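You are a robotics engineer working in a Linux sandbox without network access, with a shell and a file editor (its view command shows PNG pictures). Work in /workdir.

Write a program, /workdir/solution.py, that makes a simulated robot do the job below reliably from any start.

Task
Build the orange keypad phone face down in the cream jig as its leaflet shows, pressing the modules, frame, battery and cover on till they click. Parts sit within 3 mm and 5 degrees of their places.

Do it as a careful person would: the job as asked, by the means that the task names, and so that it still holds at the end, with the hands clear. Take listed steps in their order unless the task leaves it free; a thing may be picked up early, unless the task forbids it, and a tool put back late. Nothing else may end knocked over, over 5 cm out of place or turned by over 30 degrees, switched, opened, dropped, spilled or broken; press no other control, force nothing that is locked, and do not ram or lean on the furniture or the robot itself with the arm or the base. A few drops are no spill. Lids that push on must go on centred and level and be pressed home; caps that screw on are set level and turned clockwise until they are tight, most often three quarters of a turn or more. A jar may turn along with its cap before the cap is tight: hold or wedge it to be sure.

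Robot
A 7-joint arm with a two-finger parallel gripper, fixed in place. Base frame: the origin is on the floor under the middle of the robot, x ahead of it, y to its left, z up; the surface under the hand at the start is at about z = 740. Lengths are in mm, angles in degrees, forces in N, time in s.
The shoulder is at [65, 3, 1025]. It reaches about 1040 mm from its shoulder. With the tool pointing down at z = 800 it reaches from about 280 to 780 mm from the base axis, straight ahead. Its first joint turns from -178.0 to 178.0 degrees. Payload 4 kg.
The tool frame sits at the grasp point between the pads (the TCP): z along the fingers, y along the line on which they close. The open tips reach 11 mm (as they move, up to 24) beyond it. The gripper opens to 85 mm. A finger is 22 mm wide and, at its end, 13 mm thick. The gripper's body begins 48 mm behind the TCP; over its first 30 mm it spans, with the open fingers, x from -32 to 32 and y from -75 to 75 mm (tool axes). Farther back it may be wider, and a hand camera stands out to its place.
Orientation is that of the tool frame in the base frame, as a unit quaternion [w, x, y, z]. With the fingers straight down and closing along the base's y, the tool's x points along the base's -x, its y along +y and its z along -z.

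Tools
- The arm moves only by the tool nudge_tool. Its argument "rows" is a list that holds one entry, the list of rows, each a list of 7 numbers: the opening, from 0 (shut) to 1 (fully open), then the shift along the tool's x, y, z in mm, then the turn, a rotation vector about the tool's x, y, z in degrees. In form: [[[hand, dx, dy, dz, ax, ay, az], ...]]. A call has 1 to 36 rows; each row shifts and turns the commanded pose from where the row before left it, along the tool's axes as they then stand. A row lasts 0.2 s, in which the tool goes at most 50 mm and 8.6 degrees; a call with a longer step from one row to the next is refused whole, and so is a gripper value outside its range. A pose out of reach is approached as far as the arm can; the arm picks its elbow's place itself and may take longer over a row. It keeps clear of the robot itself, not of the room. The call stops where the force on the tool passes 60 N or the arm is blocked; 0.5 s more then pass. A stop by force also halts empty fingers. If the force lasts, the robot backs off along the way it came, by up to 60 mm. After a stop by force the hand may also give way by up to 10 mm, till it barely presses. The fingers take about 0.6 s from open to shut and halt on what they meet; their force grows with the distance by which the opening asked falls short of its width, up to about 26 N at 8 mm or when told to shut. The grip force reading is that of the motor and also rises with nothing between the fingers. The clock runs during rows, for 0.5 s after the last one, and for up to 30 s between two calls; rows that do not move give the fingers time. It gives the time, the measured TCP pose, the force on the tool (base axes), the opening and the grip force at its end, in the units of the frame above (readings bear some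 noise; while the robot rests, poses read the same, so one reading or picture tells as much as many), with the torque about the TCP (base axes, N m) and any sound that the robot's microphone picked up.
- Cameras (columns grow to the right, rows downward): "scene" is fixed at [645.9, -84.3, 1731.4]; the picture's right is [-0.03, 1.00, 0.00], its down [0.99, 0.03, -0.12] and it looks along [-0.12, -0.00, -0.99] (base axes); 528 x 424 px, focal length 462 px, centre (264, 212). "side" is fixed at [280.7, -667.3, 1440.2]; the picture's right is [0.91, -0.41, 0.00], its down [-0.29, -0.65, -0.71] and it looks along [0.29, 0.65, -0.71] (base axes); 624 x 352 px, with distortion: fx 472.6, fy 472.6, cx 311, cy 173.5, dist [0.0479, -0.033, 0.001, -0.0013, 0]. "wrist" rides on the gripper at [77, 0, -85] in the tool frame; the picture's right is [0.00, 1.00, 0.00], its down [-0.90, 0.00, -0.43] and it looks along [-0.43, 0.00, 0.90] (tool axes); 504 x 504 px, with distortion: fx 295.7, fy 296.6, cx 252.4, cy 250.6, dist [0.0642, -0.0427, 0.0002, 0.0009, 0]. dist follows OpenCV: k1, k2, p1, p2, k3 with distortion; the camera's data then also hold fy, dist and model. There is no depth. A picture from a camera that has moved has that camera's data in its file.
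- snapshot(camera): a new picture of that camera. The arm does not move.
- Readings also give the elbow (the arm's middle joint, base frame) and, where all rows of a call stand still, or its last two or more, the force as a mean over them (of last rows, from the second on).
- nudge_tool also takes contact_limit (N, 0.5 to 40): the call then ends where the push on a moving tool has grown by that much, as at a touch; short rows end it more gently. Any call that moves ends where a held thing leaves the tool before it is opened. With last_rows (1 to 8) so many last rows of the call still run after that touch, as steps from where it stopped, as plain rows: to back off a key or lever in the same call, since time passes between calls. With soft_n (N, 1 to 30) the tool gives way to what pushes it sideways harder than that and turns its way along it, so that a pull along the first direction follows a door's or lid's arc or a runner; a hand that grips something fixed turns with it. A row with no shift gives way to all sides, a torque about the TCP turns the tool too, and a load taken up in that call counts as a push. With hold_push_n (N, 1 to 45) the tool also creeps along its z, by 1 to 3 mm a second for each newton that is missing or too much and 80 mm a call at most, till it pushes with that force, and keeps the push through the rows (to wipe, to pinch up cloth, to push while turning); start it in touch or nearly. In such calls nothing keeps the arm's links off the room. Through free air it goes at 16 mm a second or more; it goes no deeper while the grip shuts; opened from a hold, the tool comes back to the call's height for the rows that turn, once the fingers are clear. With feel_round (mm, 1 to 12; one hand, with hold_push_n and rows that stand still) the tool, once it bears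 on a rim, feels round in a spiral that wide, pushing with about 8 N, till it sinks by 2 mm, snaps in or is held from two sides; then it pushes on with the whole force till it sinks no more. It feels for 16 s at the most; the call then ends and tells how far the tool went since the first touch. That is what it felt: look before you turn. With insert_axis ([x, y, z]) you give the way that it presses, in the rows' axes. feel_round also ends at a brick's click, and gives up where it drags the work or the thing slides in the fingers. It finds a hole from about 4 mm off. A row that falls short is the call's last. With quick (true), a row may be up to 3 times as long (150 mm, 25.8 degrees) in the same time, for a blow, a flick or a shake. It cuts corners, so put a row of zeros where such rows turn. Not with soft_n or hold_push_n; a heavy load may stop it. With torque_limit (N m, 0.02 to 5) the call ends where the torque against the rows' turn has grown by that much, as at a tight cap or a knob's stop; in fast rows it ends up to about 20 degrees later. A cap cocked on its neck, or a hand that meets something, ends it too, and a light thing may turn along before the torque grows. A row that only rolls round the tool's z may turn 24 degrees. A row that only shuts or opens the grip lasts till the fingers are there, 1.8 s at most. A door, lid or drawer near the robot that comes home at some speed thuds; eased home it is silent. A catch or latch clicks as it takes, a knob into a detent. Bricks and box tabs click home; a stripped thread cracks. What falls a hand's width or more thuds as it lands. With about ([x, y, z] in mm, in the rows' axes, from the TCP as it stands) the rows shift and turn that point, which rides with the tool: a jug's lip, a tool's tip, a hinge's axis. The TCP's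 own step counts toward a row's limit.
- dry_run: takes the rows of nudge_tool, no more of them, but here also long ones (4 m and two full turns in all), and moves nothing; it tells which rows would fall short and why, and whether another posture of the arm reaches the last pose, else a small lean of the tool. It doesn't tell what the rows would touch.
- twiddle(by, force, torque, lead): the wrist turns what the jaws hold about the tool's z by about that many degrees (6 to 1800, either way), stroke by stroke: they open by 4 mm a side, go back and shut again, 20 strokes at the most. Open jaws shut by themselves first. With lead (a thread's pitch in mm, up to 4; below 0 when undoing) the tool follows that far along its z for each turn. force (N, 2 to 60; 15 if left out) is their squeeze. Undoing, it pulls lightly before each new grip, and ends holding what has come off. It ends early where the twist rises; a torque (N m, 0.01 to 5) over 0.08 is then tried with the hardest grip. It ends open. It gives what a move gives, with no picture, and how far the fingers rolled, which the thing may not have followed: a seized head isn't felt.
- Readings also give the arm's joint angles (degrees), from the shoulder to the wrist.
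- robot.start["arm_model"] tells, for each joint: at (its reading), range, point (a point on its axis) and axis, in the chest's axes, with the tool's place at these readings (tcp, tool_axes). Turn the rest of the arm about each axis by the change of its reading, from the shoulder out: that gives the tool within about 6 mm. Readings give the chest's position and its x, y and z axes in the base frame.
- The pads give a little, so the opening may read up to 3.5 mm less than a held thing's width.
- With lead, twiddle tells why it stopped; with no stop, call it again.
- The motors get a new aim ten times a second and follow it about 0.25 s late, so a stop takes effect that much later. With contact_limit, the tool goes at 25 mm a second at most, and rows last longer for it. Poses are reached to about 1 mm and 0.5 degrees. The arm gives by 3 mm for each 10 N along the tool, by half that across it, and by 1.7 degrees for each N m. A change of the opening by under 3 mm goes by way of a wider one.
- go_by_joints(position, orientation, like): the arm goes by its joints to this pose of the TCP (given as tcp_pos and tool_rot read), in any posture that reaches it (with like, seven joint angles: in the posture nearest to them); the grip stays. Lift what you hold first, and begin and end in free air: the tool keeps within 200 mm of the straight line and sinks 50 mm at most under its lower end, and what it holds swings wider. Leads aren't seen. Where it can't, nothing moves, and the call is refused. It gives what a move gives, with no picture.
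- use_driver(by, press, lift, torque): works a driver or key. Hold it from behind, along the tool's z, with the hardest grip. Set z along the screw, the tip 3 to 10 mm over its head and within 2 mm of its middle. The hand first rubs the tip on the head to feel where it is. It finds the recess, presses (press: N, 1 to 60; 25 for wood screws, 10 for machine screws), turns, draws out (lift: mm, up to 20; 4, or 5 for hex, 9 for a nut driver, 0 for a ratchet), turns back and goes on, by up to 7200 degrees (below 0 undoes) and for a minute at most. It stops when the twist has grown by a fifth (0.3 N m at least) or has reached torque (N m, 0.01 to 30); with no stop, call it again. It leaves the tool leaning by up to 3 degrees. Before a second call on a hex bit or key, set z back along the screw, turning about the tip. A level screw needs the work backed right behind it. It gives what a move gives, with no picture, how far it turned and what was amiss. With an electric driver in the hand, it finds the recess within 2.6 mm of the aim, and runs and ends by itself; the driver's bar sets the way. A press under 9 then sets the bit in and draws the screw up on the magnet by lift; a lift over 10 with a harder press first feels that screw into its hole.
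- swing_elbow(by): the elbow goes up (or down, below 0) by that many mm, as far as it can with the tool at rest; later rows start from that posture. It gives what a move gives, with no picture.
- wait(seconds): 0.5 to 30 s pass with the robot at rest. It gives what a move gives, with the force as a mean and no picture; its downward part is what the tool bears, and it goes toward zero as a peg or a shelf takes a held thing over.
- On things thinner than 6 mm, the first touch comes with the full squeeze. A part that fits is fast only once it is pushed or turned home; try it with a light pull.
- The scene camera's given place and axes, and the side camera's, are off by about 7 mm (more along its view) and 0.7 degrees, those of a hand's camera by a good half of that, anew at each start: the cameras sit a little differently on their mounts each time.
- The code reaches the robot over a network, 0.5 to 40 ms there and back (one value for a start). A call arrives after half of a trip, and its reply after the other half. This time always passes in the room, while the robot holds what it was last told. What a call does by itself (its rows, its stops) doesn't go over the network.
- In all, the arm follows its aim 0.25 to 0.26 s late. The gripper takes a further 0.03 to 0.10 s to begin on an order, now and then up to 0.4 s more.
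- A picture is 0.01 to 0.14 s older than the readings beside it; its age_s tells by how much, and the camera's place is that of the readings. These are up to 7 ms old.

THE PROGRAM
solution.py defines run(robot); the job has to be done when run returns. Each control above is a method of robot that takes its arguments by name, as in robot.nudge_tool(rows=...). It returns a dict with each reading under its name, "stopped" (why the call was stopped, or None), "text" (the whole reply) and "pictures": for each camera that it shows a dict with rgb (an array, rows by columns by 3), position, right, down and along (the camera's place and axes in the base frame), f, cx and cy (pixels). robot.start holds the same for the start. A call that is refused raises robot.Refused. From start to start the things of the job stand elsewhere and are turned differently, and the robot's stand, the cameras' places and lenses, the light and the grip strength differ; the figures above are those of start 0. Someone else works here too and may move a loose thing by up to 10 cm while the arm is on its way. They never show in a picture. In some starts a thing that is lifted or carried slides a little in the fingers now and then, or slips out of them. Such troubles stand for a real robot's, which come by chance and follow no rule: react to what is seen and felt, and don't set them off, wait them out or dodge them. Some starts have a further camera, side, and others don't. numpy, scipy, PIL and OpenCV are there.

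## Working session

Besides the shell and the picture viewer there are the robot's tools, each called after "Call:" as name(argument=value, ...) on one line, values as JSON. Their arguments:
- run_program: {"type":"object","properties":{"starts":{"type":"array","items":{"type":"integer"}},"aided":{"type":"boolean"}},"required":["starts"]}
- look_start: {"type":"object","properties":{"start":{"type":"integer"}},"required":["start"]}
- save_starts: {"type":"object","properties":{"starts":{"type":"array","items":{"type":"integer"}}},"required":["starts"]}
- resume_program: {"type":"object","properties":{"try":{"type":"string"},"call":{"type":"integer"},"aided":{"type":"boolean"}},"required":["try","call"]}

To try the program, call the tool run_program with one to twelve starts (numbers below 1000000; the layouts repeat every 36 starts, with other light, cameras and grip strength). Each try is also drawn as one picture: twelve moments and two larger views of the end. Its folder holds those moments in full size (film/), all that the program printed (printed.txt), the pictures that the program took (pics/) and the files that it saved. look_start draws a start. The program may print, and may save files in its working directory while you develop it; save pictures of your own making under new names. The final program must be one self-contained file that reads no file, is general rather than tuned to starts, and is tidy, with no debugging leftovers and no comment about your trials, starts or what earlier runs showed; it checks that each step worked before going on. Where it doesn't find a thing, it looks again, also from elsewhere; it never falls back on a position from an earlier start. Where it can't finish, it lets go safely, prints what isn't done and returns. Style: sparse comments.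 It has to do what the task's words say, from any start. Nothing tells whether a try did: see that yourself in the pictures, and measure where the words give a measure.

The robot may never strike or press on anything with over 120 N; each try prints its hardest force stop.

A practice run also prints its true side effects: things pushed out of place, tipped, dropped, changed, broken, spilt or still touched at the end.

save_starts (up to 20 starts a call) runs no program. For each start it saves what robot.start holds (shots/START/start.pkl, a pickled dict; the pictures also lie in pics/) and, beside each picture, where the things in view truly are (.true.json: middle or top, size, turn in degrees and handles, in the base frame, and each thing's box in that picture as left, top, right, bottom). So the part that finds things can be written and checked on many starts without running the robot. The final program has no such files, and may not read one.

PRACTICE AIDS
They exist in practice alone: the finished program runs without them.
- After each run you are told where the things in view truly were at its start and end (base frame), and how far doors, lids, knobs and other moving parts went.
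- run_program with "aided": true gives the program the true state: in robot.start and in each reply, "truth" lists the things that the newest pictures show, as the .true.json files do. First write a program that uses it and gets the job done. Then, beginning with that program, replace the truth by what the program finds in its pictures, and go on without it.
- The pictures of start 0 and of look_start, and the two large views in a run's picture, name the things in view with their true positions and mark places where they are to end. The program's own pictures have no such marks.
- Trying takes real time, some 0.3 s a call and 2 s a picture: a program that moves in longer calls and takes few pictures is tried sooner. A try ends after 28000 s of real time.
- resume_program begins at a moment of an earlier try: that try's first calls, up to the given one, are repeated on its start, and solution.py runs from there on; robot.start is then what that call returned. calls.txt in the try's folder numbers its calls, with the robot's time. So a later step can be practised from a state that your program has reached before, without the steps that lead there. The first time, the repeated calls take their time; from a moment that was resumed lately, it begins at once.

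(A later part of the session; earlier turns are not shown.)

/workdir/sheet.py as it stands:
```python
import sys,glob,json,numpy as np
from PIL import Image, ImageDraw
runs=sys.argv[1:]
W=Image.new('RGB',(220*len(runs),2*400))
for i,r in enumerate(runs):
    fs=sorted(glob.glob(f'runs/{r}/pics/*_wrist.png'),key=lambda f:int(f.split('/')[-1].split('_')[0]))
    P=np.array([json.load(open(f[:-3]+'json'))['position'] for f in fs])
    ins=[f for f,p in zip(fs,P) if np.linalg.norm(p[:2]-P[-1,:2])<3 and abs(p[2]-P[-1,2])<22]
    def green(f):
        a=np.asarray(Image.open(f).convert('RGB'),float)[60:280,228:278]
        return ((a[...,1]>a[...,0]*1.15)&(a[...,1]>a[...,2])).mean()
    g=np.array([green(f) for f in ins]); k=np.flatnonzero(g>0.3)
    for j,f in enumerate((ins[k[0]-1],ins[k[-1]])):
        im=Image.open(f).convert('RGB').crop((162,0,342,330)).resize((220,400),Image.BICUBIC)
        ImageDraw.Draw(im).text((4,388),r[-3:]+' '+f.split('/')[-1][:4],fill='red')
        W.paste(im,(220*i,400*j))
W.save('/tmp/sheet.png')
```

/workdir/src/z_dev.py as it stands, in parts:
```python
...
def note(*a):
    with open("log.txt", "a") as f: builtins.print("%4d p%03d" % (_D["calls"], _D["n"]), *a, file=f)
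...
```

View /tmp/sheet.png

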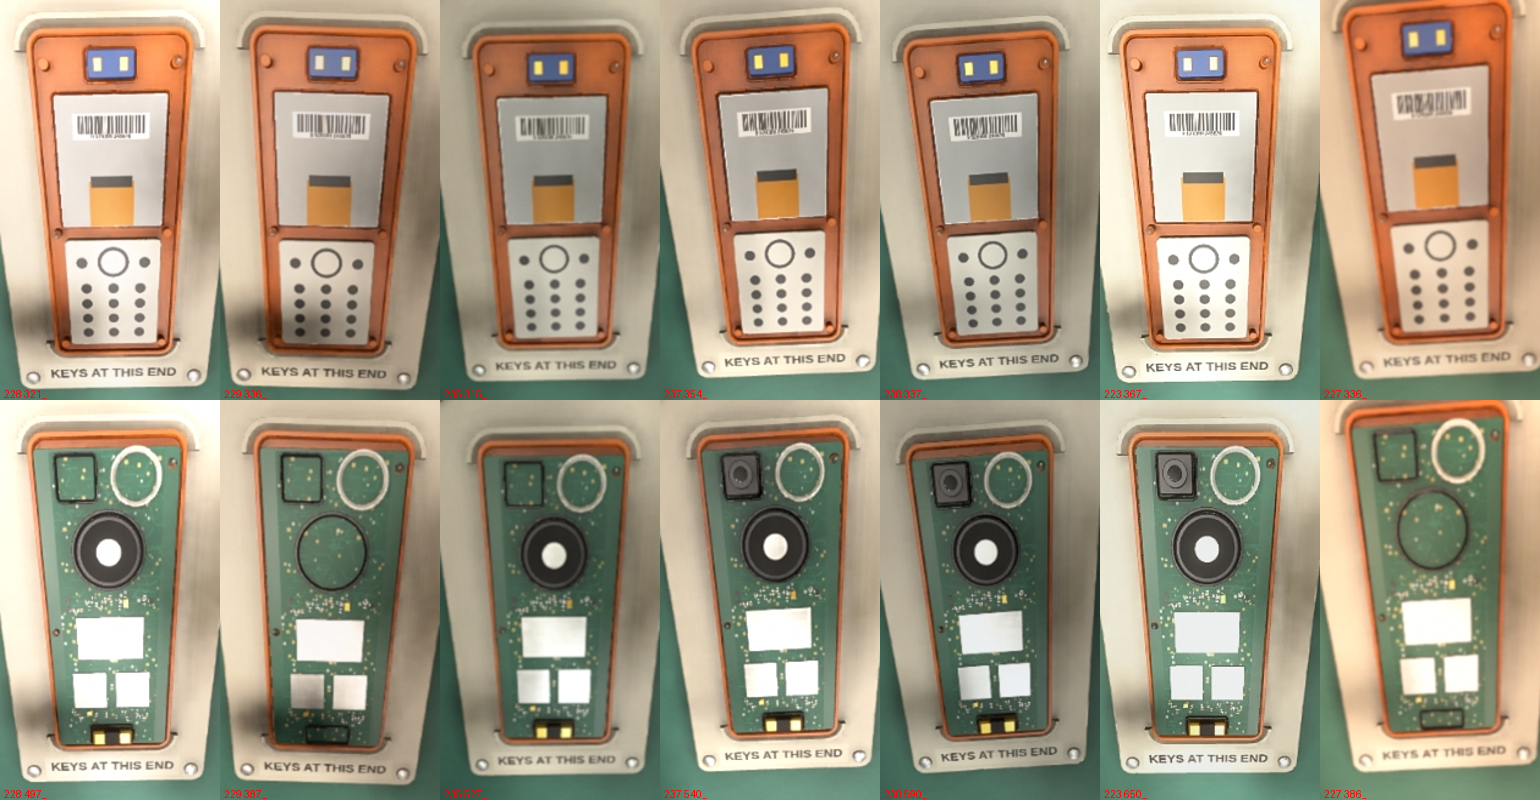

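Call:
run_program(starts=[240,241,242,243,244,245,246,247,248,249,250,251])

```text
start 240: the program ran to its end; ended at 1183 s after 782 calls; force stops 0; side effects: none; picture: runs/050_start240/film.png
truly, at the start (base frame, mm): front housing middle [577.0, 237.0, 757.0], turned -92.0 degrees; rubber keypad middle [576.0, -117.0, 755.0], turned -86.0 degrees; display module middle [577.0, -197.0, 754.0], turned -93.0 degrees; earpiece middle [710.0, -99.0, 754.0], turned -84.0 degrees; main board middle [573.0, 147.0, 754.0], turned -94.0 degrees; round loudspeaker middle [651.0, -115.0, 755.0], turned -89.0 degrees; camera block middle [741.0, -153.0, 756.0], turned -83.0 degrees; torch lamp middle [743.0, -205.0, 756.0], turned -89.0 degrees; buzzer motor middle [760.0, -98.0, 755.0], turned -94.0 degrees; middle frame middle [723.0, 23.0, 753.0], turned 90.0 degrees; block battery middle [662.0, -195.0, 757.0], turned -85.0 degrees; battery cover middle [733.0, 140.0, 754.0], turned -92.0 degrees; module board middle [671.0, -155.0, 746.0], turned -89.0 degrees
truly, at the end (base frame, mm): front housing middle [615.0, -15.0, 753.0], turned -90.0 degrees; rubber keypad middle [584.0, -15.0, 751.0], turned -91.0 degrees; display module middle [637.0, -16.0, 752.0], turned -90.0 degrees; earpiece middle [669.0, -15.0, 752.0], turned -90.0 degrees; main board middle [615.0, -16.0, 756.0], turned -90.0 degrees; round loudspeaker middle [642.0, -16.0, 759.0], turned -91.0 degrees; camera block middle [665.0, -5.0, 760.0], turned -89.0 degrees; torch lamp middle [665.0, -26.0, 760.0], turned -90.0 degrees; buzzer motor middle [562.0, -15.0, 759.0], turned -90.0 degrees; middle frame middle [615.0, -15.0, 760.0], turned -90.0 degrees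; block battery middle [597.0, -15.0, 763.0], turned -90.0 degrees; battery cover middle [615.0, -15.0, 767.0], turned -91.0 degrees; module board middle [671.0, -155.0, 746.0], turned -89.0 degrees; shell board middle [655.0, 189.0, 746.0], turned -92.0 degrees; push button middle [555.0, 355.0, 757.0], turned -90.0 degrees; keypad phone leaflet middle [983.0, -2.0, 873.0], turned -95.0 degrees
The phone is built.

start 241: the program ran to its end; ended at 1051 s after 661 calls; force stops 0; side effects: none; picture: runs/050_start241/film.png
truly, at the start (base frame, mm): front housing middle [528.0, 276.0, 757.0], turned -92.0 degrees; rubber keypad middle [469.0, -113.0, 755.0], turned -85.0 degrees; display module middle [472.0, -193.0, 754.0], turned -92.0 degrees; earpiece middle [603.0, -93.0, 754.0], turned -83.0 degrees; main board middle [525.0, 186.0, 754.0], turned -94.0 degrees; round loudspeaker middle [544.0, -110.0, 755.0], turned -88.0 degrees; camera block middle [635.0, -147.0, 756.0], turned -82.0 degrees; torch lamp middle [637.0, -199.0, 756.0], turned -88.0 degrees; buzzer motor middle [653.0, -91.0, 755.0], turned -93.0 degrees; middle frame middle [697.0, 77.0, 751.0], turned 98.0 degrees; block battery middle [557.0, -190.0, 757.0], turned -84.0 degrees; battery cover middle [685.0, 180.0, 754.0], turned -92.0 degrees; module board middle [566.0, -149.0, 746.0], turned -88.0 degrees; shell board middle [606.0, 228.0, 746.0], turned -92.0 degrees; keypad phone leaflet middle [919.0, 104.0, 873.0], turned -88.0 degrees
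truly, at the end (base frame, mm): front housing middle [565.0, 35.0, 753.0], turned -90.0 degrees; rubber keypad middle [533.0, 35.0, 751.0], turned -90.0 degrees; display module middle [587.0, 35.0, 752.0], turned -90.0 degrees; earpiece middle [619.0, 35.0, 752.0], turned -90.0 degrees; main board middle [565.0, 35.0, 756.0], turned -90.0 degrees; round loudspeaker middle [591.0, 35.0, 759.0], turned -91.0 degrees; camera block middle [615.0, 46.0, 760.0], turned -90.0 degrees; torch lamp middle [615.0, 25.0, 760.0], turned -90.0 degrees; buzzer motor middle [512.0, 35.0, 759.0], turned -89.0 degrees; middle frame middle [565.0, 35.0, 760.0], turned -90.0 degrees; block battery middle [547.0, 35.0, 763.0], turned -90.0 degrees; battery cover middle [565.0, 35.0, 767.0], turned -90.0 degrees; module board middle [566.0, -149.0, 746.0], turned -88.0 degrees; shell board middle [607.0, 228.0, 746.0], turned -92.0 degrees; push button middle [505.0, 405.0, 757.0], turned -90.0 degrees; keypad phone leaflet middle [919.0, 104.0, 873.0], turned -88.0 degrees
The phone is built.

start 242: the program ran to its end; ended at 1365 s after 820 calls; force stops 0; side effects: none; picture: runs/050_start242/film.png
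truly, at the start (base frame, mm): front housing middle [615.0, 255.0, 757.0], turned -90.0 degrees; rubber keypad middle [557.0, -99.0, 755.0], turned -88.0 degrees; display module middle [556.0, -179.0, 754.0], turned -95.0 degrees; earpiece middle [693.0, -86.0, 754.0], turned -86.0 degrees; main board middle [617.0, 164.0, 754.0], turned -93.0 degrees; round loudspeaker middle [632.0, -100.0, 755.0], turned -91.0 degrees; camera block middle [722.0, -141.0, 756.0], turned -85.0 degrees; torch lamp middle [721.0, -193.0, 756.0], turned -91.0 degrees; buzzer motor middle [743.0, -86.0, 755.0], turned -96.0 degrees; middle frame middle [532.0, 116.0, 753.0], turned -83.0 degrees; block battery middle [641.0, -180.0, 757.0], turned -87.0 degrees; battery cover middle [775.0, 165.0, 754.0], turned -90.0 degrees; shell board middle [695.0, 210.0, 746.0], turned -90.0 degrees; module board middle [652.0, -140.0, 746.0], turned -91.0 degrees; push button middle [605.0, 405.0, 757.0], turned -90.0 degrees
truly, at the end (base frame, mm): front housing middle [665.0, 34.0, 753.0], turned -90.0 degrees; rubber keypad middle [634.0, 34.0, 751.0], turned -90.0 degrees; display module middle [687.0, 34.0, 752.0], turned -90.0 degrees; earpiece middle [719.0, 34.0, 752.0], turned -90.0 degrees; main board middle [665.0, 34.0, 756.0], turned -90.0 degrees; round loudspeaker middle [692.0, 34.0, 759.0], turned -90.0 degrees; camera block middle [715.0, 45.0, 760.0], turned -89.0 degrees; torch lamp middle [715.0, 24.0, 760.0], turned -89.0 degrees; buzzer motor middle [612.0, 34.0, 759.0], turned -89.0 degrees; middle frame middle [665.0, 34.0, 760.0], turned -90.0 degrees; block battery middle [647.0, 34.0, 763.0], turned -90.0 degrees; battery cover middle [665.0, 34.0, 767.0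], turned -90.0 degrees; module board middle [652.0, -140.0, 746.0], turned -91.0 degrees; shell board middle [695.0, 210.0, 746.0], turned -90.0 degrees; keypad phone leaflet middle [1009.0, 55.0, 873.0], turned -94.0 degrees; push button middle [605.0, 405.0, 757.0], turned -90.0 degrees
the arm stopped: stopped in row 11: the held thing left the tool; the commanded pose is now the measured one
the grip on the cover missed
The phone is built.

start 243: the program ran to its end; ended at 1470 s after 912 calls; force stops 0; side effects: none; picture: runs/050_start243/film.png
truly, at the start (base frame, mm): front housing middle [515.0, 188.0, 757.0], turned -85.0 degrees; rubber keypad middle [470.0, -178.0, 755.0], turned -81.0 degrees; display module middle [478.0, -258.0, 754.0], turned -88.0 degrees; earpiece middle [603.0, -150.0, 754.0], turned -79.0 degrees; main board middle [522.0, 98.0, 754.0], turned -87.0 degrees; round loudspeaker middle [545.0, -170.0, 755.0], turned -84.0 degrees; camera block middle [638.0, -201.0, 756.0], turned -78.0 degrees; torch lamp middle [643.0, -253.0, 756.0], turned -84.0 degrees; buzzer motor middle [653.0, -145.0, 755.0], turned -89.0 degrees; middle frame middle [737.0, 218.0, 754.0], turned -172.0 degrees; block battery middle [563.0, -249.0, 757.0], turned -80.0 degrees; battery cover middle [682.0, 112.0, 754.0], turned -85.0 degrees; module board middle [568.0, -208.0, 746.0], turned -84.0 degrees; shell board middle [598.0, 150.0, 746.0], turned -85.0 degrees
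truly, at the end (base frame, mm): front housing middle [565.0, -15.0, 753.0], turned -90.0 degrees; rubber keypad middle [534.0, -16.0, 751.0], turned -90.0 degrees; display module middle [587.0, -16.0, 752.0], turned -90.0 degrees; earpiece middle [619.0, -15.0, 752.0], turned -90.0 degrees; main board middle [565.0, -16.0, 756.0], turned -90.0 degrees; round loudspeaker middle [592.0, -16.0, 759.0], turned -91.0 degrees; camera block middle [616.0, -5.0, 760.0], turned -89.0 degrees; torch lamp middle [615.0, -26.0, 760.0], turned -91.0 degrees; buzzer motor middle [512.0, -16.0, 759.0], turned -90.0 degrees; middle frame middle [565.0, -15.0, 760.0], turned -90.0 degrees; block battery middle [547.0, -16.0, 763.0], turned -90.0 degrees; battery cover middle [565.0, -15.0, 767.0], turned -90.0 degrees; shell board middle [598.0, 150.0, 746.0], turned -85.0 degrees; module board middle [568.0, -208.0, 746.0], turned -84.0 degrees; push button middle [505.0, 355.0, 757.0], turned -90.0 degrees; power bank sleeve middle [685.0, 345.0, 781.0], turned -87.0 degrees
the arm stopped: stopped in row 4: the held thing left the tool; the commanded pose is now the measured one
the arm stopped: stopped in row 3: the held thing left the tool; the commanded pose is now the measured one
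the grip on the board missed
the arm stopped: stopped in row 15: the held thing left the tool; the commanded pose is now the measured one
The phone is built.

start 244: the program ran to its end; ended at 1155 s after 738 calls; force stops 0; side effects: none; picture: runs/050_start244/film.png
truly, at the start (base frame, mm): front housing middle [596.0, 207.0, 757.0], turned -84.0 degrees; rubber keypad middle [560.0, -171.0, 755.0], turned -83.0 degrees; display module middle [565.0, -251.0, 754.0], turned -90.0 degrees; earpiece middle [694.0, -148.0, 754.0], turned -81.0 degrees; main board middle [606.0, 118.0, 754.0], turned -86.0 degrees; round loudspeaker middle [635.0, -166.0, 755.0], turned -86.0 degrees; camera block middle [727.0, -201.0, 756.0], turned -80.0 degrees; torch lamp middle [730.0, -253.0, 756.0], turned -86.0 degrees; buzzer motor middle [743.0, -145.0, 755.0], turned -91.0 degrees; middle frame middle [813.0, -47.0, 747.0], turned -170.0 degrees; block battery middle [650.0, -246.0, 757.0], turned -82.0 degrees; battery cover middle [765.0, 134.0, 754.0], turned -84.0 degrees; port bung middle [571.0, 389.0, 757.0], turned -87.0 degrees; push button middle [605.0, 355.0, 757.0], turned -90.0 degrees; fittings board middle [605.0, 415.0, 746.0], turned -90.0 degrees; charge display middle [639.0, 393.0, 757.0], turned -94.0 degrees
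truly, at the end (base frame, mm): front housing middle [665.0, -15.0, 753.0], turned -90.0 degrees; rubber keypad middle [633.0, -16.0, 751.0], turned -90.0 degrees; display module middle [687.0, -16.0, 752.0], turned -90.0 degrees; earpiece middle [719.0, -15.0, 752.0], turned -90.0 degrees; main board middle [665.0, -16.0, 756.0], turned -90.0 degrees; round loudspeaker middle [692.0, -16.0, 759.0], turned -91.0 degrees; camera block middle [715.0, -5.0, 760.0], turned -89.0 degrees; torch lamp middle [715.0, -26.0, 760.0], turned -90.0 degrees; buzzer motor middle [612.0, -16.0, 759.0], turned -90.0 degrees; middle frame middle [665.0, -15.0, 760.0], turned -90.0 degrees; block battery middle [647.0, -15.0, 763.0], turned -90.0 degrees; battery cover middle [665.0, -15.0, 767.0], turned -90.0 degrees; module board middle [657.0, -205.0, 746.0], turned -86.0 degrees; shell board middle [680.0, 171.0, 746.0], turned -84.0 degrees; keypad phone leaflet middle [995.0, 0.0, 873.0], turned -85.0 degrees; push button middle [605.0, 355.0, 757.0], turned -90.0 degrees
The phone is built.

start 245: the program ran to its end; ended at 1183 s after 739 calls; force stops 0; side effects: none; picture: runs/050_start245/film.png
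truly, at the start (base frame, mm): front housing middle [551.0, 304.0, 757.0], turned -86.0 degrees; rubber keypad middle [571.0, -30.0, 755.0], turned -90.0 degrees; display module middle [566.0, -110.0, 754.0], turned -97.0 degrees; earpiece middle [706.0, -22.0, 754.0], turned -88.0 degrees; main board middle [557.0, 214.0, 754.0], turned -88.0 degrees; round loudspeaker middle [646.0, -34.0, 755.0], turned -93.0 degrees; camera block middle [733.0, -79.0, 756.0], turned -87.0 degrees; torch lamp middle [730.0, -131.0, 756.0], turned -93.0 degrees; buzzer motor middle [756.0, -25.0, 755.0], turned -98.0 degrees; middle frame middle [705.0, 343.0, 756.0], turned -98.0 degrees; block battery middle [651.0, -114.0, 757.0], turned -89.0 degrees; battery cover middle [716.0, 225.0, 754.0], turned -86.0 degrees; shell board middle [633.0, 264.0, 746.0], turned -86.0 degrees; push button middle [555.0, 455.0, 757.0], turned -90.0 degrees; port bung middle [521.0, 489.0, 757.0], turned -87.0 degrees; charge display middle [589.0, 493.0, 757.0], turned -94.0 degrees
truly, at the end (base frame, mm): front housing middle [615.0, 85.0, 753.0], turned -90.0 degrees; rubber keypad middle [583.0, 85.0, 751.0], turned -90.0 degrees; display module middle [637.0, 85.0, 752.0], turned -90.0 degrees; earpiece middle [669.0, 85.0, 752.0], turned -90.0 degrees; main board middle [615.0, 85.0, 756.0], turned -90.0 degrees; round loudspeaker middle [642.0, 85.0, 759.0], turned -90.0 degrees; camera block middle [665.0, 96.0, 760.0], turned -90.0 degrees; torch lamp middle [665.0, 75.0, 760.0], turned -89.0 degrees; buzzer motor middle [562.0, 85.0, 759.0], turned -89.0 degrees; middle frame middle [615.0, 85.0, 760.0], turned -90.0 degrees; block battery middle [597.0, 85.0, 763.0], turned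 -90.0 degrees; battery cover middle [615.0, 85.0, 767.0], turned -90.0 degrees; module board middle [663.0, -75.0, 746.0], turned -93.0 degrees; shell board middle [633.0, 264.0, 746.0], turned -86.0 degrees; keypad phone leaflet middle [947.0, 16.0, 873.0], turned -86.0 degrees; power bank sleeve middle [735.0, 445.0, 781.0], turned -87.0 degrees
the arm stopped: stopped in row 14: the held thing left the tool; the commanded pose is now the measured one
The phone is built.

start 246: the program ran to its end; ended at 1038 s after 624 calls; force stops 0; side effects: none; picture: runs/050_start246/film.png
truly, at the start (base frame, mm): front housing middle [551.0, 158.0, 757.0], turned -90.0 degrees; rubber keypad middle [468.0, -189.0, 755.0], turned -82.0 degrees; display module middle [476.0, -268.0, 754.0], turned -89.0 degrees; earpiece middle [602.0, -162.0, 754.0], turned -80.0 degrees; main board middle [551.0, 68.0, 754.0], turned -92.0 degrees; round loudspeaker middle [543.0, -182.0, 755.0], turned -85.0 degrees; camera block middle [636.0, -214.0, 756.0], turned -79.0 degrees; torch lamp middle [641.0, -265.0, 756.0], turned -85.0 degrees; buzzer motor middle [651.0, -157.0, 755.0], turned -90.0 degrees; middle frame middle [532.0, -70.0, 757.0], turned -83.0 degrees; block battery middle [560.0, -261.0, 757.0], turned -81.0 degrees; battery cover middle [711.0, 68.0, 754.0], turned -90.0 degrees; shell board middle [631.0, 113.0, 746.0], turned -90.0 degrees; push button middle [505.0, 305.0, 757.0], turned -90.0 degrees; port bung middle [471.0, 339.0, 757.0], turned -87.0 degrees; charge display middle [539.0, 343.0, 757.0], turned -94.0 degrees
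truly, at the end (base frame, mm): front housing middle [565.0, -65.0, 753.0], turned -90.0 degrees; rubber keypad middle [533.0, -65.0, 751.0], turned -90.0 degrees; display module middle [587.0, -65.0, 752.0], turned -90.0 degrees; earpiece middle [619.0, -65.0, 752.0], turned -90.0 degrees; main board middle [565.0, -65.0, 756.0], turned -90.0 degrees; round loudspeaker middle [591.0, -65.0, 759.0], turned -91.0 degrees; camera block middle [615.0, -54.0, 760.0], turned -90.0 degrees; torch lamp middle [615.0, -75.0, 760.0], turned -89.0 degrees; buzzer motor middle [512.0, -65.0, 759.0], turned -89.0 degrees; middle frame middle [565.0, -65.0, 760.0], turned -90.0 degrees; block battery middle [547.0, -65.0, 763.0], turned -90.0 degrees; battery cover middle [565.0, -65.0, 767.0], turned -90.0 degrees; module board middle [567.0, -220.0, 746.0], turned -85.0 degrees; shell board middle [631.0, 113.0, 746.0], turned -90.0 degrees; push button middle [505.0, 305.0, 757.0], turned -90.0 degrees; power bank sleeve middle [685.0, 295.0, 781.0], turned -87.0 degrees
the arm stopped: stopped in row 22: the held thing left the tool; the commanded pose is now the measured one
The phone is built.

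start 247: the program ran to its end; ended at 1011 s after 623 calls; force stops 0; side effects: none; picture: runs/050_start247/film.png
truly, at the start (base frame, mm): front housing middle [513.0, 332.0, 757.0], turned -93.0 degrees; rubber keypad middle [474.0, -70.0, 755.0], turned -90.0 degrees; display module middle [470.0, -149.0, 754.0], turned -97.0 degrees; earpiece middle [609.0, -61.0, 754.0], turned -88.0 degrees; main board middle [509.0, 242.0, 754.0], turned -95.0 degrees; round loudspeaker middle [549.0, -73.0, 755.0], turned -93.0 degrees; camera block middle [637.0, -117.0, 756.0], turned -87.0 degrees; torch lamp middle [634.0, -169.0, 756.0], turned -93.0 degrees; buzzer motor middle [659.0, -63.0, 755.0], turned -98.0 degrees; middle frame middle [619.0, 71.0, 756.0], turned 170.0 degrees; block battery middle [555.0, -153.0, 757.0], turned -89.0 degrees; battery cover middle [669.0, 235.0, 754.0], turned -93.0 degrees; module board middle [567.0, -114.0, 746.0], turned -93.0 degrees; shell board middle [591.0, 283.0, 746.0], turned -93.0 degrees
truly, at the end (base frame, mm): front housing middle [565.0, 84.0, 753.0], turned -90.0 degrees; rubber keypad middle [533.0, 84.0, 751.0], turned -90.0 degrees; display module middle [587.0, 84.0, 752.0], turned -90.0 degrees; main board middle [564.0, 84.0, 756.0], turned -90.0 degrees; round loudspeaker middle [591.0, 84.0, 759.0], turned -91.0 degrees; camera block middle [614.0, 95.0, 760.0], turned -90.0 degrees; torch lamp middle [614.0, 74.0, 760.0], turned -91.0 degrees; middle frame middle [565.0, 84.0, 760.0], turned -90.0 degrees; block battery middle [547.0, 85.0, 763.0], turned -90.0 degrees; battery cover middle [565.0, 84.0, 767.0], turned -90.0 degrees; module board middle [567.0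, -114.0, 746.0], turned -93.0 degrees; shell board middle [591.0, 283.0, 746.0], turned -93.0 degrees; push button middle [505.0, 455.0, 757.0], turned -90.0 degrees; keypad phone leaflet middle [920.0, 33.0, 873.0], turned -101.0 degrees; power bank sleeve middle [685.0, 445.0, 781.0], turned -87.0 degrees; port bung middle [471.0, 489.0, 757.0], turned -87.0 degrees
The phone is built.

start 248: the program ran to its end; ended at 1084 s after 661 calls; force stops 0; side effects: none; picture: runs/050_start248/film.png
truly, at the start (base frame, mm): front housing middle [589.0, 156.0, 757.0], turned -96.0 degrees; rubber keypad middle [559.0, -207.0, 755.0], turned -69.0 degrees; display module middle [583.0, -283.0, 754.0], turned -76.0 degrees; earpiece middle [683.0, -151.0, 754.0], turned -67.0 degrees; main board middle [580.0, 67.0, 754.0], turned -98.0 degrees; round loudspeaker middle [630.0, -184.0, 755.0], turned -72.0 degrees; camera block middle [728.0, -194.0, 756.0], turned -66.0 degrees; torch lamp middle [744.0, -244.0, 756.0], turned -72.0 degrees; buzzer motor middle [730.0, -136.0, 755.0], turned -77.0 degrees; middle frame middle [537.0, -4.0, 759.0], turned -135.0 degrees; block battery middle [664.0, -257.0, 757.0], turned -68.0 degrees; battery cover middle [739.0, 51.0, 754.0], turned -96.0 degrees; module board middle [661.0, -216.0, 746.0], turned -72.0 degrees
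truly, at the end (base frame, mm): front housing middle [615.0, -65.0, 753.0], turned -90.0 degrees; rubber keypad middle [583.0, -66.0, 751.0], turned -90.0 degrees; display module middle [636.0, -65.0, 752.0], turned -90.0 degrees; earpiece middle [669.0, -65.0, 752.0], turned -90.0 degrees; main board middle [615.0, -65.0, 756.0], turned -90.0 degrees; round loudspeaker middle [641.0, -65.0, 759.0], turned -90.0 degrees; camera block middle [665.0, -54.0, 760.0], turned -89.0 degrees; torch lamp middle [665.0, -75.0, 760.0], turned -90.0 degrees; buzzer motor middle [562.0, -66.0, 759.0], turned -88.0 degrees; middle frame middle [615.0, -65.0, 760.0], turned -89.0 degrees; block battery middle [597.0, -65.0, 763.0], turned -89.0 degrees; battery cover middle [615.0, -65.0, 767.0], turned -89.0 degrees; module board middle [661.0, -216.0, 746.0], turned -72.0 degrees; shell board middle [664.0, 104.0, 746.0], turned -96.0 degrees; push button middle [555.0, 305.0, 757.0], turned -90.0 degrees; keypad phone leaflet middle [973.0, -52.0, 873.0], turned -89.0 degrees
The phone is built.

start 249: the program ran to its end; ended at 1118 s after 706 calls; force stops 0; side effects: none; picture: runs/050_start249/film.png
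truly, at the start (base frame, mm): front housing middle [522.0, 258.0, 757.0], turned -81.0 degrees; rubber keypad middle [466.0, -120.0, 755.0], turned -74.0 degrees; display module middle [484.0, -198.0, 754.0], turned -81.0 degrees; earpiece middle [594.0, -74.0, 754.0], turned -72.0 degrees; main board middle [537.0, 169.0, 754.0], turned -83.0 degrees; round loudspeaker middle [539.0, -102.0, 755.0], turned -77.0 degrees; camera block middle [636.0, -121.0, 756.0], turned -71.0 degrees; torch lamp middle [647.0, -171.0, 756.0], turned -77.0 degrees; buzzer motor middle [642.0, -63.0, 755.0], turned -82.0 degrees; middle frame middle [551.0, 63.0, 756.0], turned -88.0 degrees; block battery middle [567.0, -178.0, 757.0], turned -73.0 degrees; battery cover middle [695.0, 195.0, 754.0], turned -81.0 degrees; port bung middle [471.0, 439.0, 757.0], turned -87.0 degrees; push button middle [505.0, 405.0, 757.0], turned -90.0 degrees; fittings board middle [505.0, 465.0, 746.0], turned -90.0 degrees; charge display middle [539.0, 443.0, 757.0], turned -94.0 degrees
truly, at the end (base frame, mm): front housing middle [565.0, 35.0, 753.0], turned -90.0 degrees; rubber keypad middle [534.0, 35.0, 751.0], turned -90.0 degrees; display module middle [587.0, 35.0, 752.0], turned -90.0 degrees; earpiece middle [619.0, 35.0, 752.0], turned -90.0 degrees; main board middle [565.0, 35.0, 756.0], turned -90.0 degrees; round loudspeaker middle [592.0, 35.0, 759.0], turned -91.0 degrees; camera block middle [615.0, 46.0, 760.0], turned -90.0 degrees; torch lamp middle [615.0, 25.0, 760.0], turned -90.0 degrees; buzzer motor middle [512.0, 35.0, 759.0], turned -90.0 degrees; middle frame middle [565.0, 35.0, 760.0], turned -90.0 degrees; block battery middle [547.0, 35.0, 763.0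], turned -90.0 degrees; battery cover middle [565.0, 35.0, 767.0], turned -90.0 degrees; module board middle [567.0, -137.0, 746.0], turned -77.0 degrees; shell board middle [609.0, 227.0, 746.0], turned -81.0 degrees; power bank sleeve middle [685.0, 395.0, 781.0], turned -87.0 degrees; keypad phone leaflet middle [936.0, 120.0, 873.0], turned -77.0 degrees
The phone is built.

start 250: the program ran to its end; ended at 1024 s after 630 calls; force stops 0; side effects: none; picture: runs/050_start250/film.png
truly, at the start (base frame, mm): front housing middle [504.0, 206.0, 757.0], turned -85.0 degrees; rubber keypad middle [481.0, -162.0, 755.0], turned -80.0 degrees; display module middle [490.0, -242.0, 754.0], turned -87.0 degrees; earpiece middle [613.0, -131.0, 754.0], turned -78.0 degrees; main board middle [512.0, 116.0, 754.0], turned -87.0 degrees; round loudspeaker middle [555.0, -153.0, 755.0], turned -83.0 degrees; camera block middle [649.0, -182.0, 756.0], turned -77.0 degrees; torch lamp middle [656.0, -234.0, 756.0], turned -83.0 degrees; buzzer motor middle [663.0, -125.0, 755.0], turned -88.0 degrees; middle frame middle [462.0, -9.0, 754.0], turned 118.0 degrees; block battery middle [575.0, -232.0, 757.0], turned -79.0 degrees; battery cover middle [671.0, 131.0, 754.0], turned -85.0 degrees; port bung middle [471.0, 389.0, 757.0], turned -87.0 degrees; push button middle [505.0, 355.0, 757.0], turned -90.0 degrees; charge display middle [539.0, 393.0, 757.0], turned -94.0 degrees; fittings board middle [505.0, 415.0, 746.0], turned -90.0 degrees
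truly, at the end (base frame, mm): front housing middle [565.0, -15.0, 753.0], turned -90.0 degrees; rubber keypad middle [533.0, -15.0, 751.0], turned -90.0 degrees; display module middle [587.0, -15.0, 752.0], turned -90.0 degrees; earpiece middle [618.0, -16.0, 752.0], turned -90.0 degrees; main board middle [565.0, -16.0, 756.0], turned -90.0 degrees; round loudspeaker middle [591.0, -16.0, 759.0], turned -90.0 degrees; camera block middle [615.0, -5.0, 760.0], turned -90.0 degrees; torch lamp middle [615.0, -26.0, 760.0], turned -90.0 degrees; buzzer motor middle [512.0, -15.0, 759.0], turned -91.0 degrees; middle frame middle [565.0, -15.0, 760.0], turned -90.0 degrees; block battery middle [547.0, -16.0, 763.0], turned -90.0 degrees; battery cover middle [565.0, -15.0, 767.0], turned -90.0 degrees; module board middle [580.0, -191.0, 746.0], turned -83.0 degrees; shell board middle [587.0, 168.0, 746.0], turned -85.0 degrees; power bank sleeve middle [685.0, 345.0, 781.0], turned -87.0 degrees; port bung middle [471.0, 389.0, 757.0], turned -87.0 degrees
The phone is built.

start 251: the program ran to its end; ended at 1139 s after 711 calls; force stops 0; side effects: none; picture: runs/050_start251/film.png
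truly, at the start (base frame, mm): front housing middle [541.0, 234.0, 757.0], turned -89.0 degrees; rubber keypad middle [485.0, -161.0, 755.0], turned -92.0 degrees; display module middle [479.0, -240.0, 754.0], turned -99.0 degrees; earpiece middle [621.0, -157.0, 754.0], turned -90.0 degrees; main board middle [542.0, 144.0, 754.0], turned -91.0 degrees; round loudspeaker middle [560.0, -167.0, 755.0], turned -95.0 degrees; camera block middle [646.0, -214.0, 756.0], turned -89.0 degrees; torch lamp middle [642.0, -266.0, 756.0], turned -95.0 degrees; buzzer motor middle [671.0, -161.0, 755.0], turned -100.0 degrees; middle frame middle [633.0, -45.0, 754.0], turned 177.0 degrees; block battery middle [563.0, -247.0, 757.0], turned -91.0 degrees; battery cover middle [702.0, 146.0, 754.0], turned -89.0 degrees; push button middle [505.0, 355.0, 757.0], turned -90.0 degrees; port bung middle [471.0, 389.0, 757.0], turned -87.0 degrees; shell board middle [621.0, 190.0, 746.0], turned -89.0 degrees; charge display middle [539.0, 393.0, 757.0], turned -94.0 degrees
truly, at the end (base frame, mm): front housing middle [565.0, -15.0, 753.0], turned -90.0 degrees; rubber keypad middle [532.0, -15.0, 751.0], turned -89.0 degrees; display module middle [587.0, -15.0, 752.0], turned -90.0 degrees; main board middle [564.0, -15.0, 756.0], turned -90.0 degrees; round loudspeaker middle [591.0, -15.0, 759.0], turned -91.0 degrees; camera block middle [614.0, -4.0, 760.0], turned -90.0 degrees; torch lamp middle [614.0, -25.0, 760.0], turned -90.0 degrees; buzzer motor middle [511.0, -15.0, 759.0], turned -90.0 degrees; middle frame middle [565.0, -15.0, 760.0], turned -90.0 degrees; block battery middle [547.0, -15.0, 763.0], turned -90.0 degrees; battery cover middle [565.0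, -15.0, 767.0], turned -90.0 degrees; module board middle [577.0, -208.0, 746.0], turned -95.0 degrees; shell board middle [621.0, 190.0, 746.0], turned -89.0 degrees; push button middle [505.0, 355.0, 757.0], turned -90.0 degrees; power bank sleeve middle [685.0, 345.0, 781.0], turned -87.0 degrees; keypad phone leaflet middle [936.0, 46.0, 873.0], turned -102.0 degrees
the buzzer is not home yet
The phone is built.
```

```bash
cd /workdir && md5sum solution.py final_v2.py runs/050_start251/solution.py runs/049_start228/solution.py; grep -c "#D\|note(\|open(\|pickle" solution.py; cat runs/049_*/printed.txt runs/050_*/printed.txt | sed 's/in row [0-9]*//' | sort | uniq -c; grep -l "left the tool\|slipped out" runs/049_*/printed.txt runs/050_*/printed.txt | wc -l; sed -i 's/ins\[k\[-1\]\]/ins[min(k[0]+3,len(ins)-1)]/' sheet.py; python sheet.py 050_start247 050_start251
```

```text
37a560790b950bfeb84fa78076add01f  solution.py
37a560790b950bfeb84fa78076add01f  final_v2.py
37a560790b950bfeb84fa78076add01f  runs/050_start251/solution.py
37a560790b950bfeb84fa78076add01f  runs/049_start228/solution.py
0
     24 The phone is built.
     13 the arm stopped: stopped : the held thing left the tool; the commanded pose is now the measured one
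      1 the buzzer is not home yet
      1 the grip on the board missed
      2 the grip on the cover missed
      1 the grip on the housing missed
      1 the housing has slid in the fingers
      1 the keypad is not home yet
7
```

View /tmp/sheet.png

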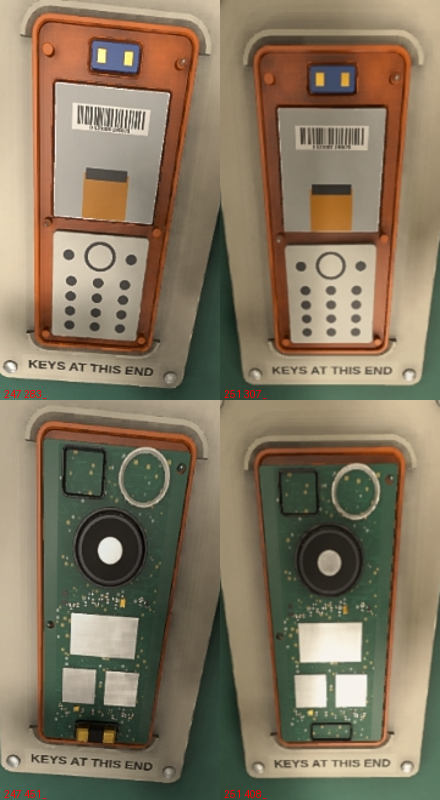

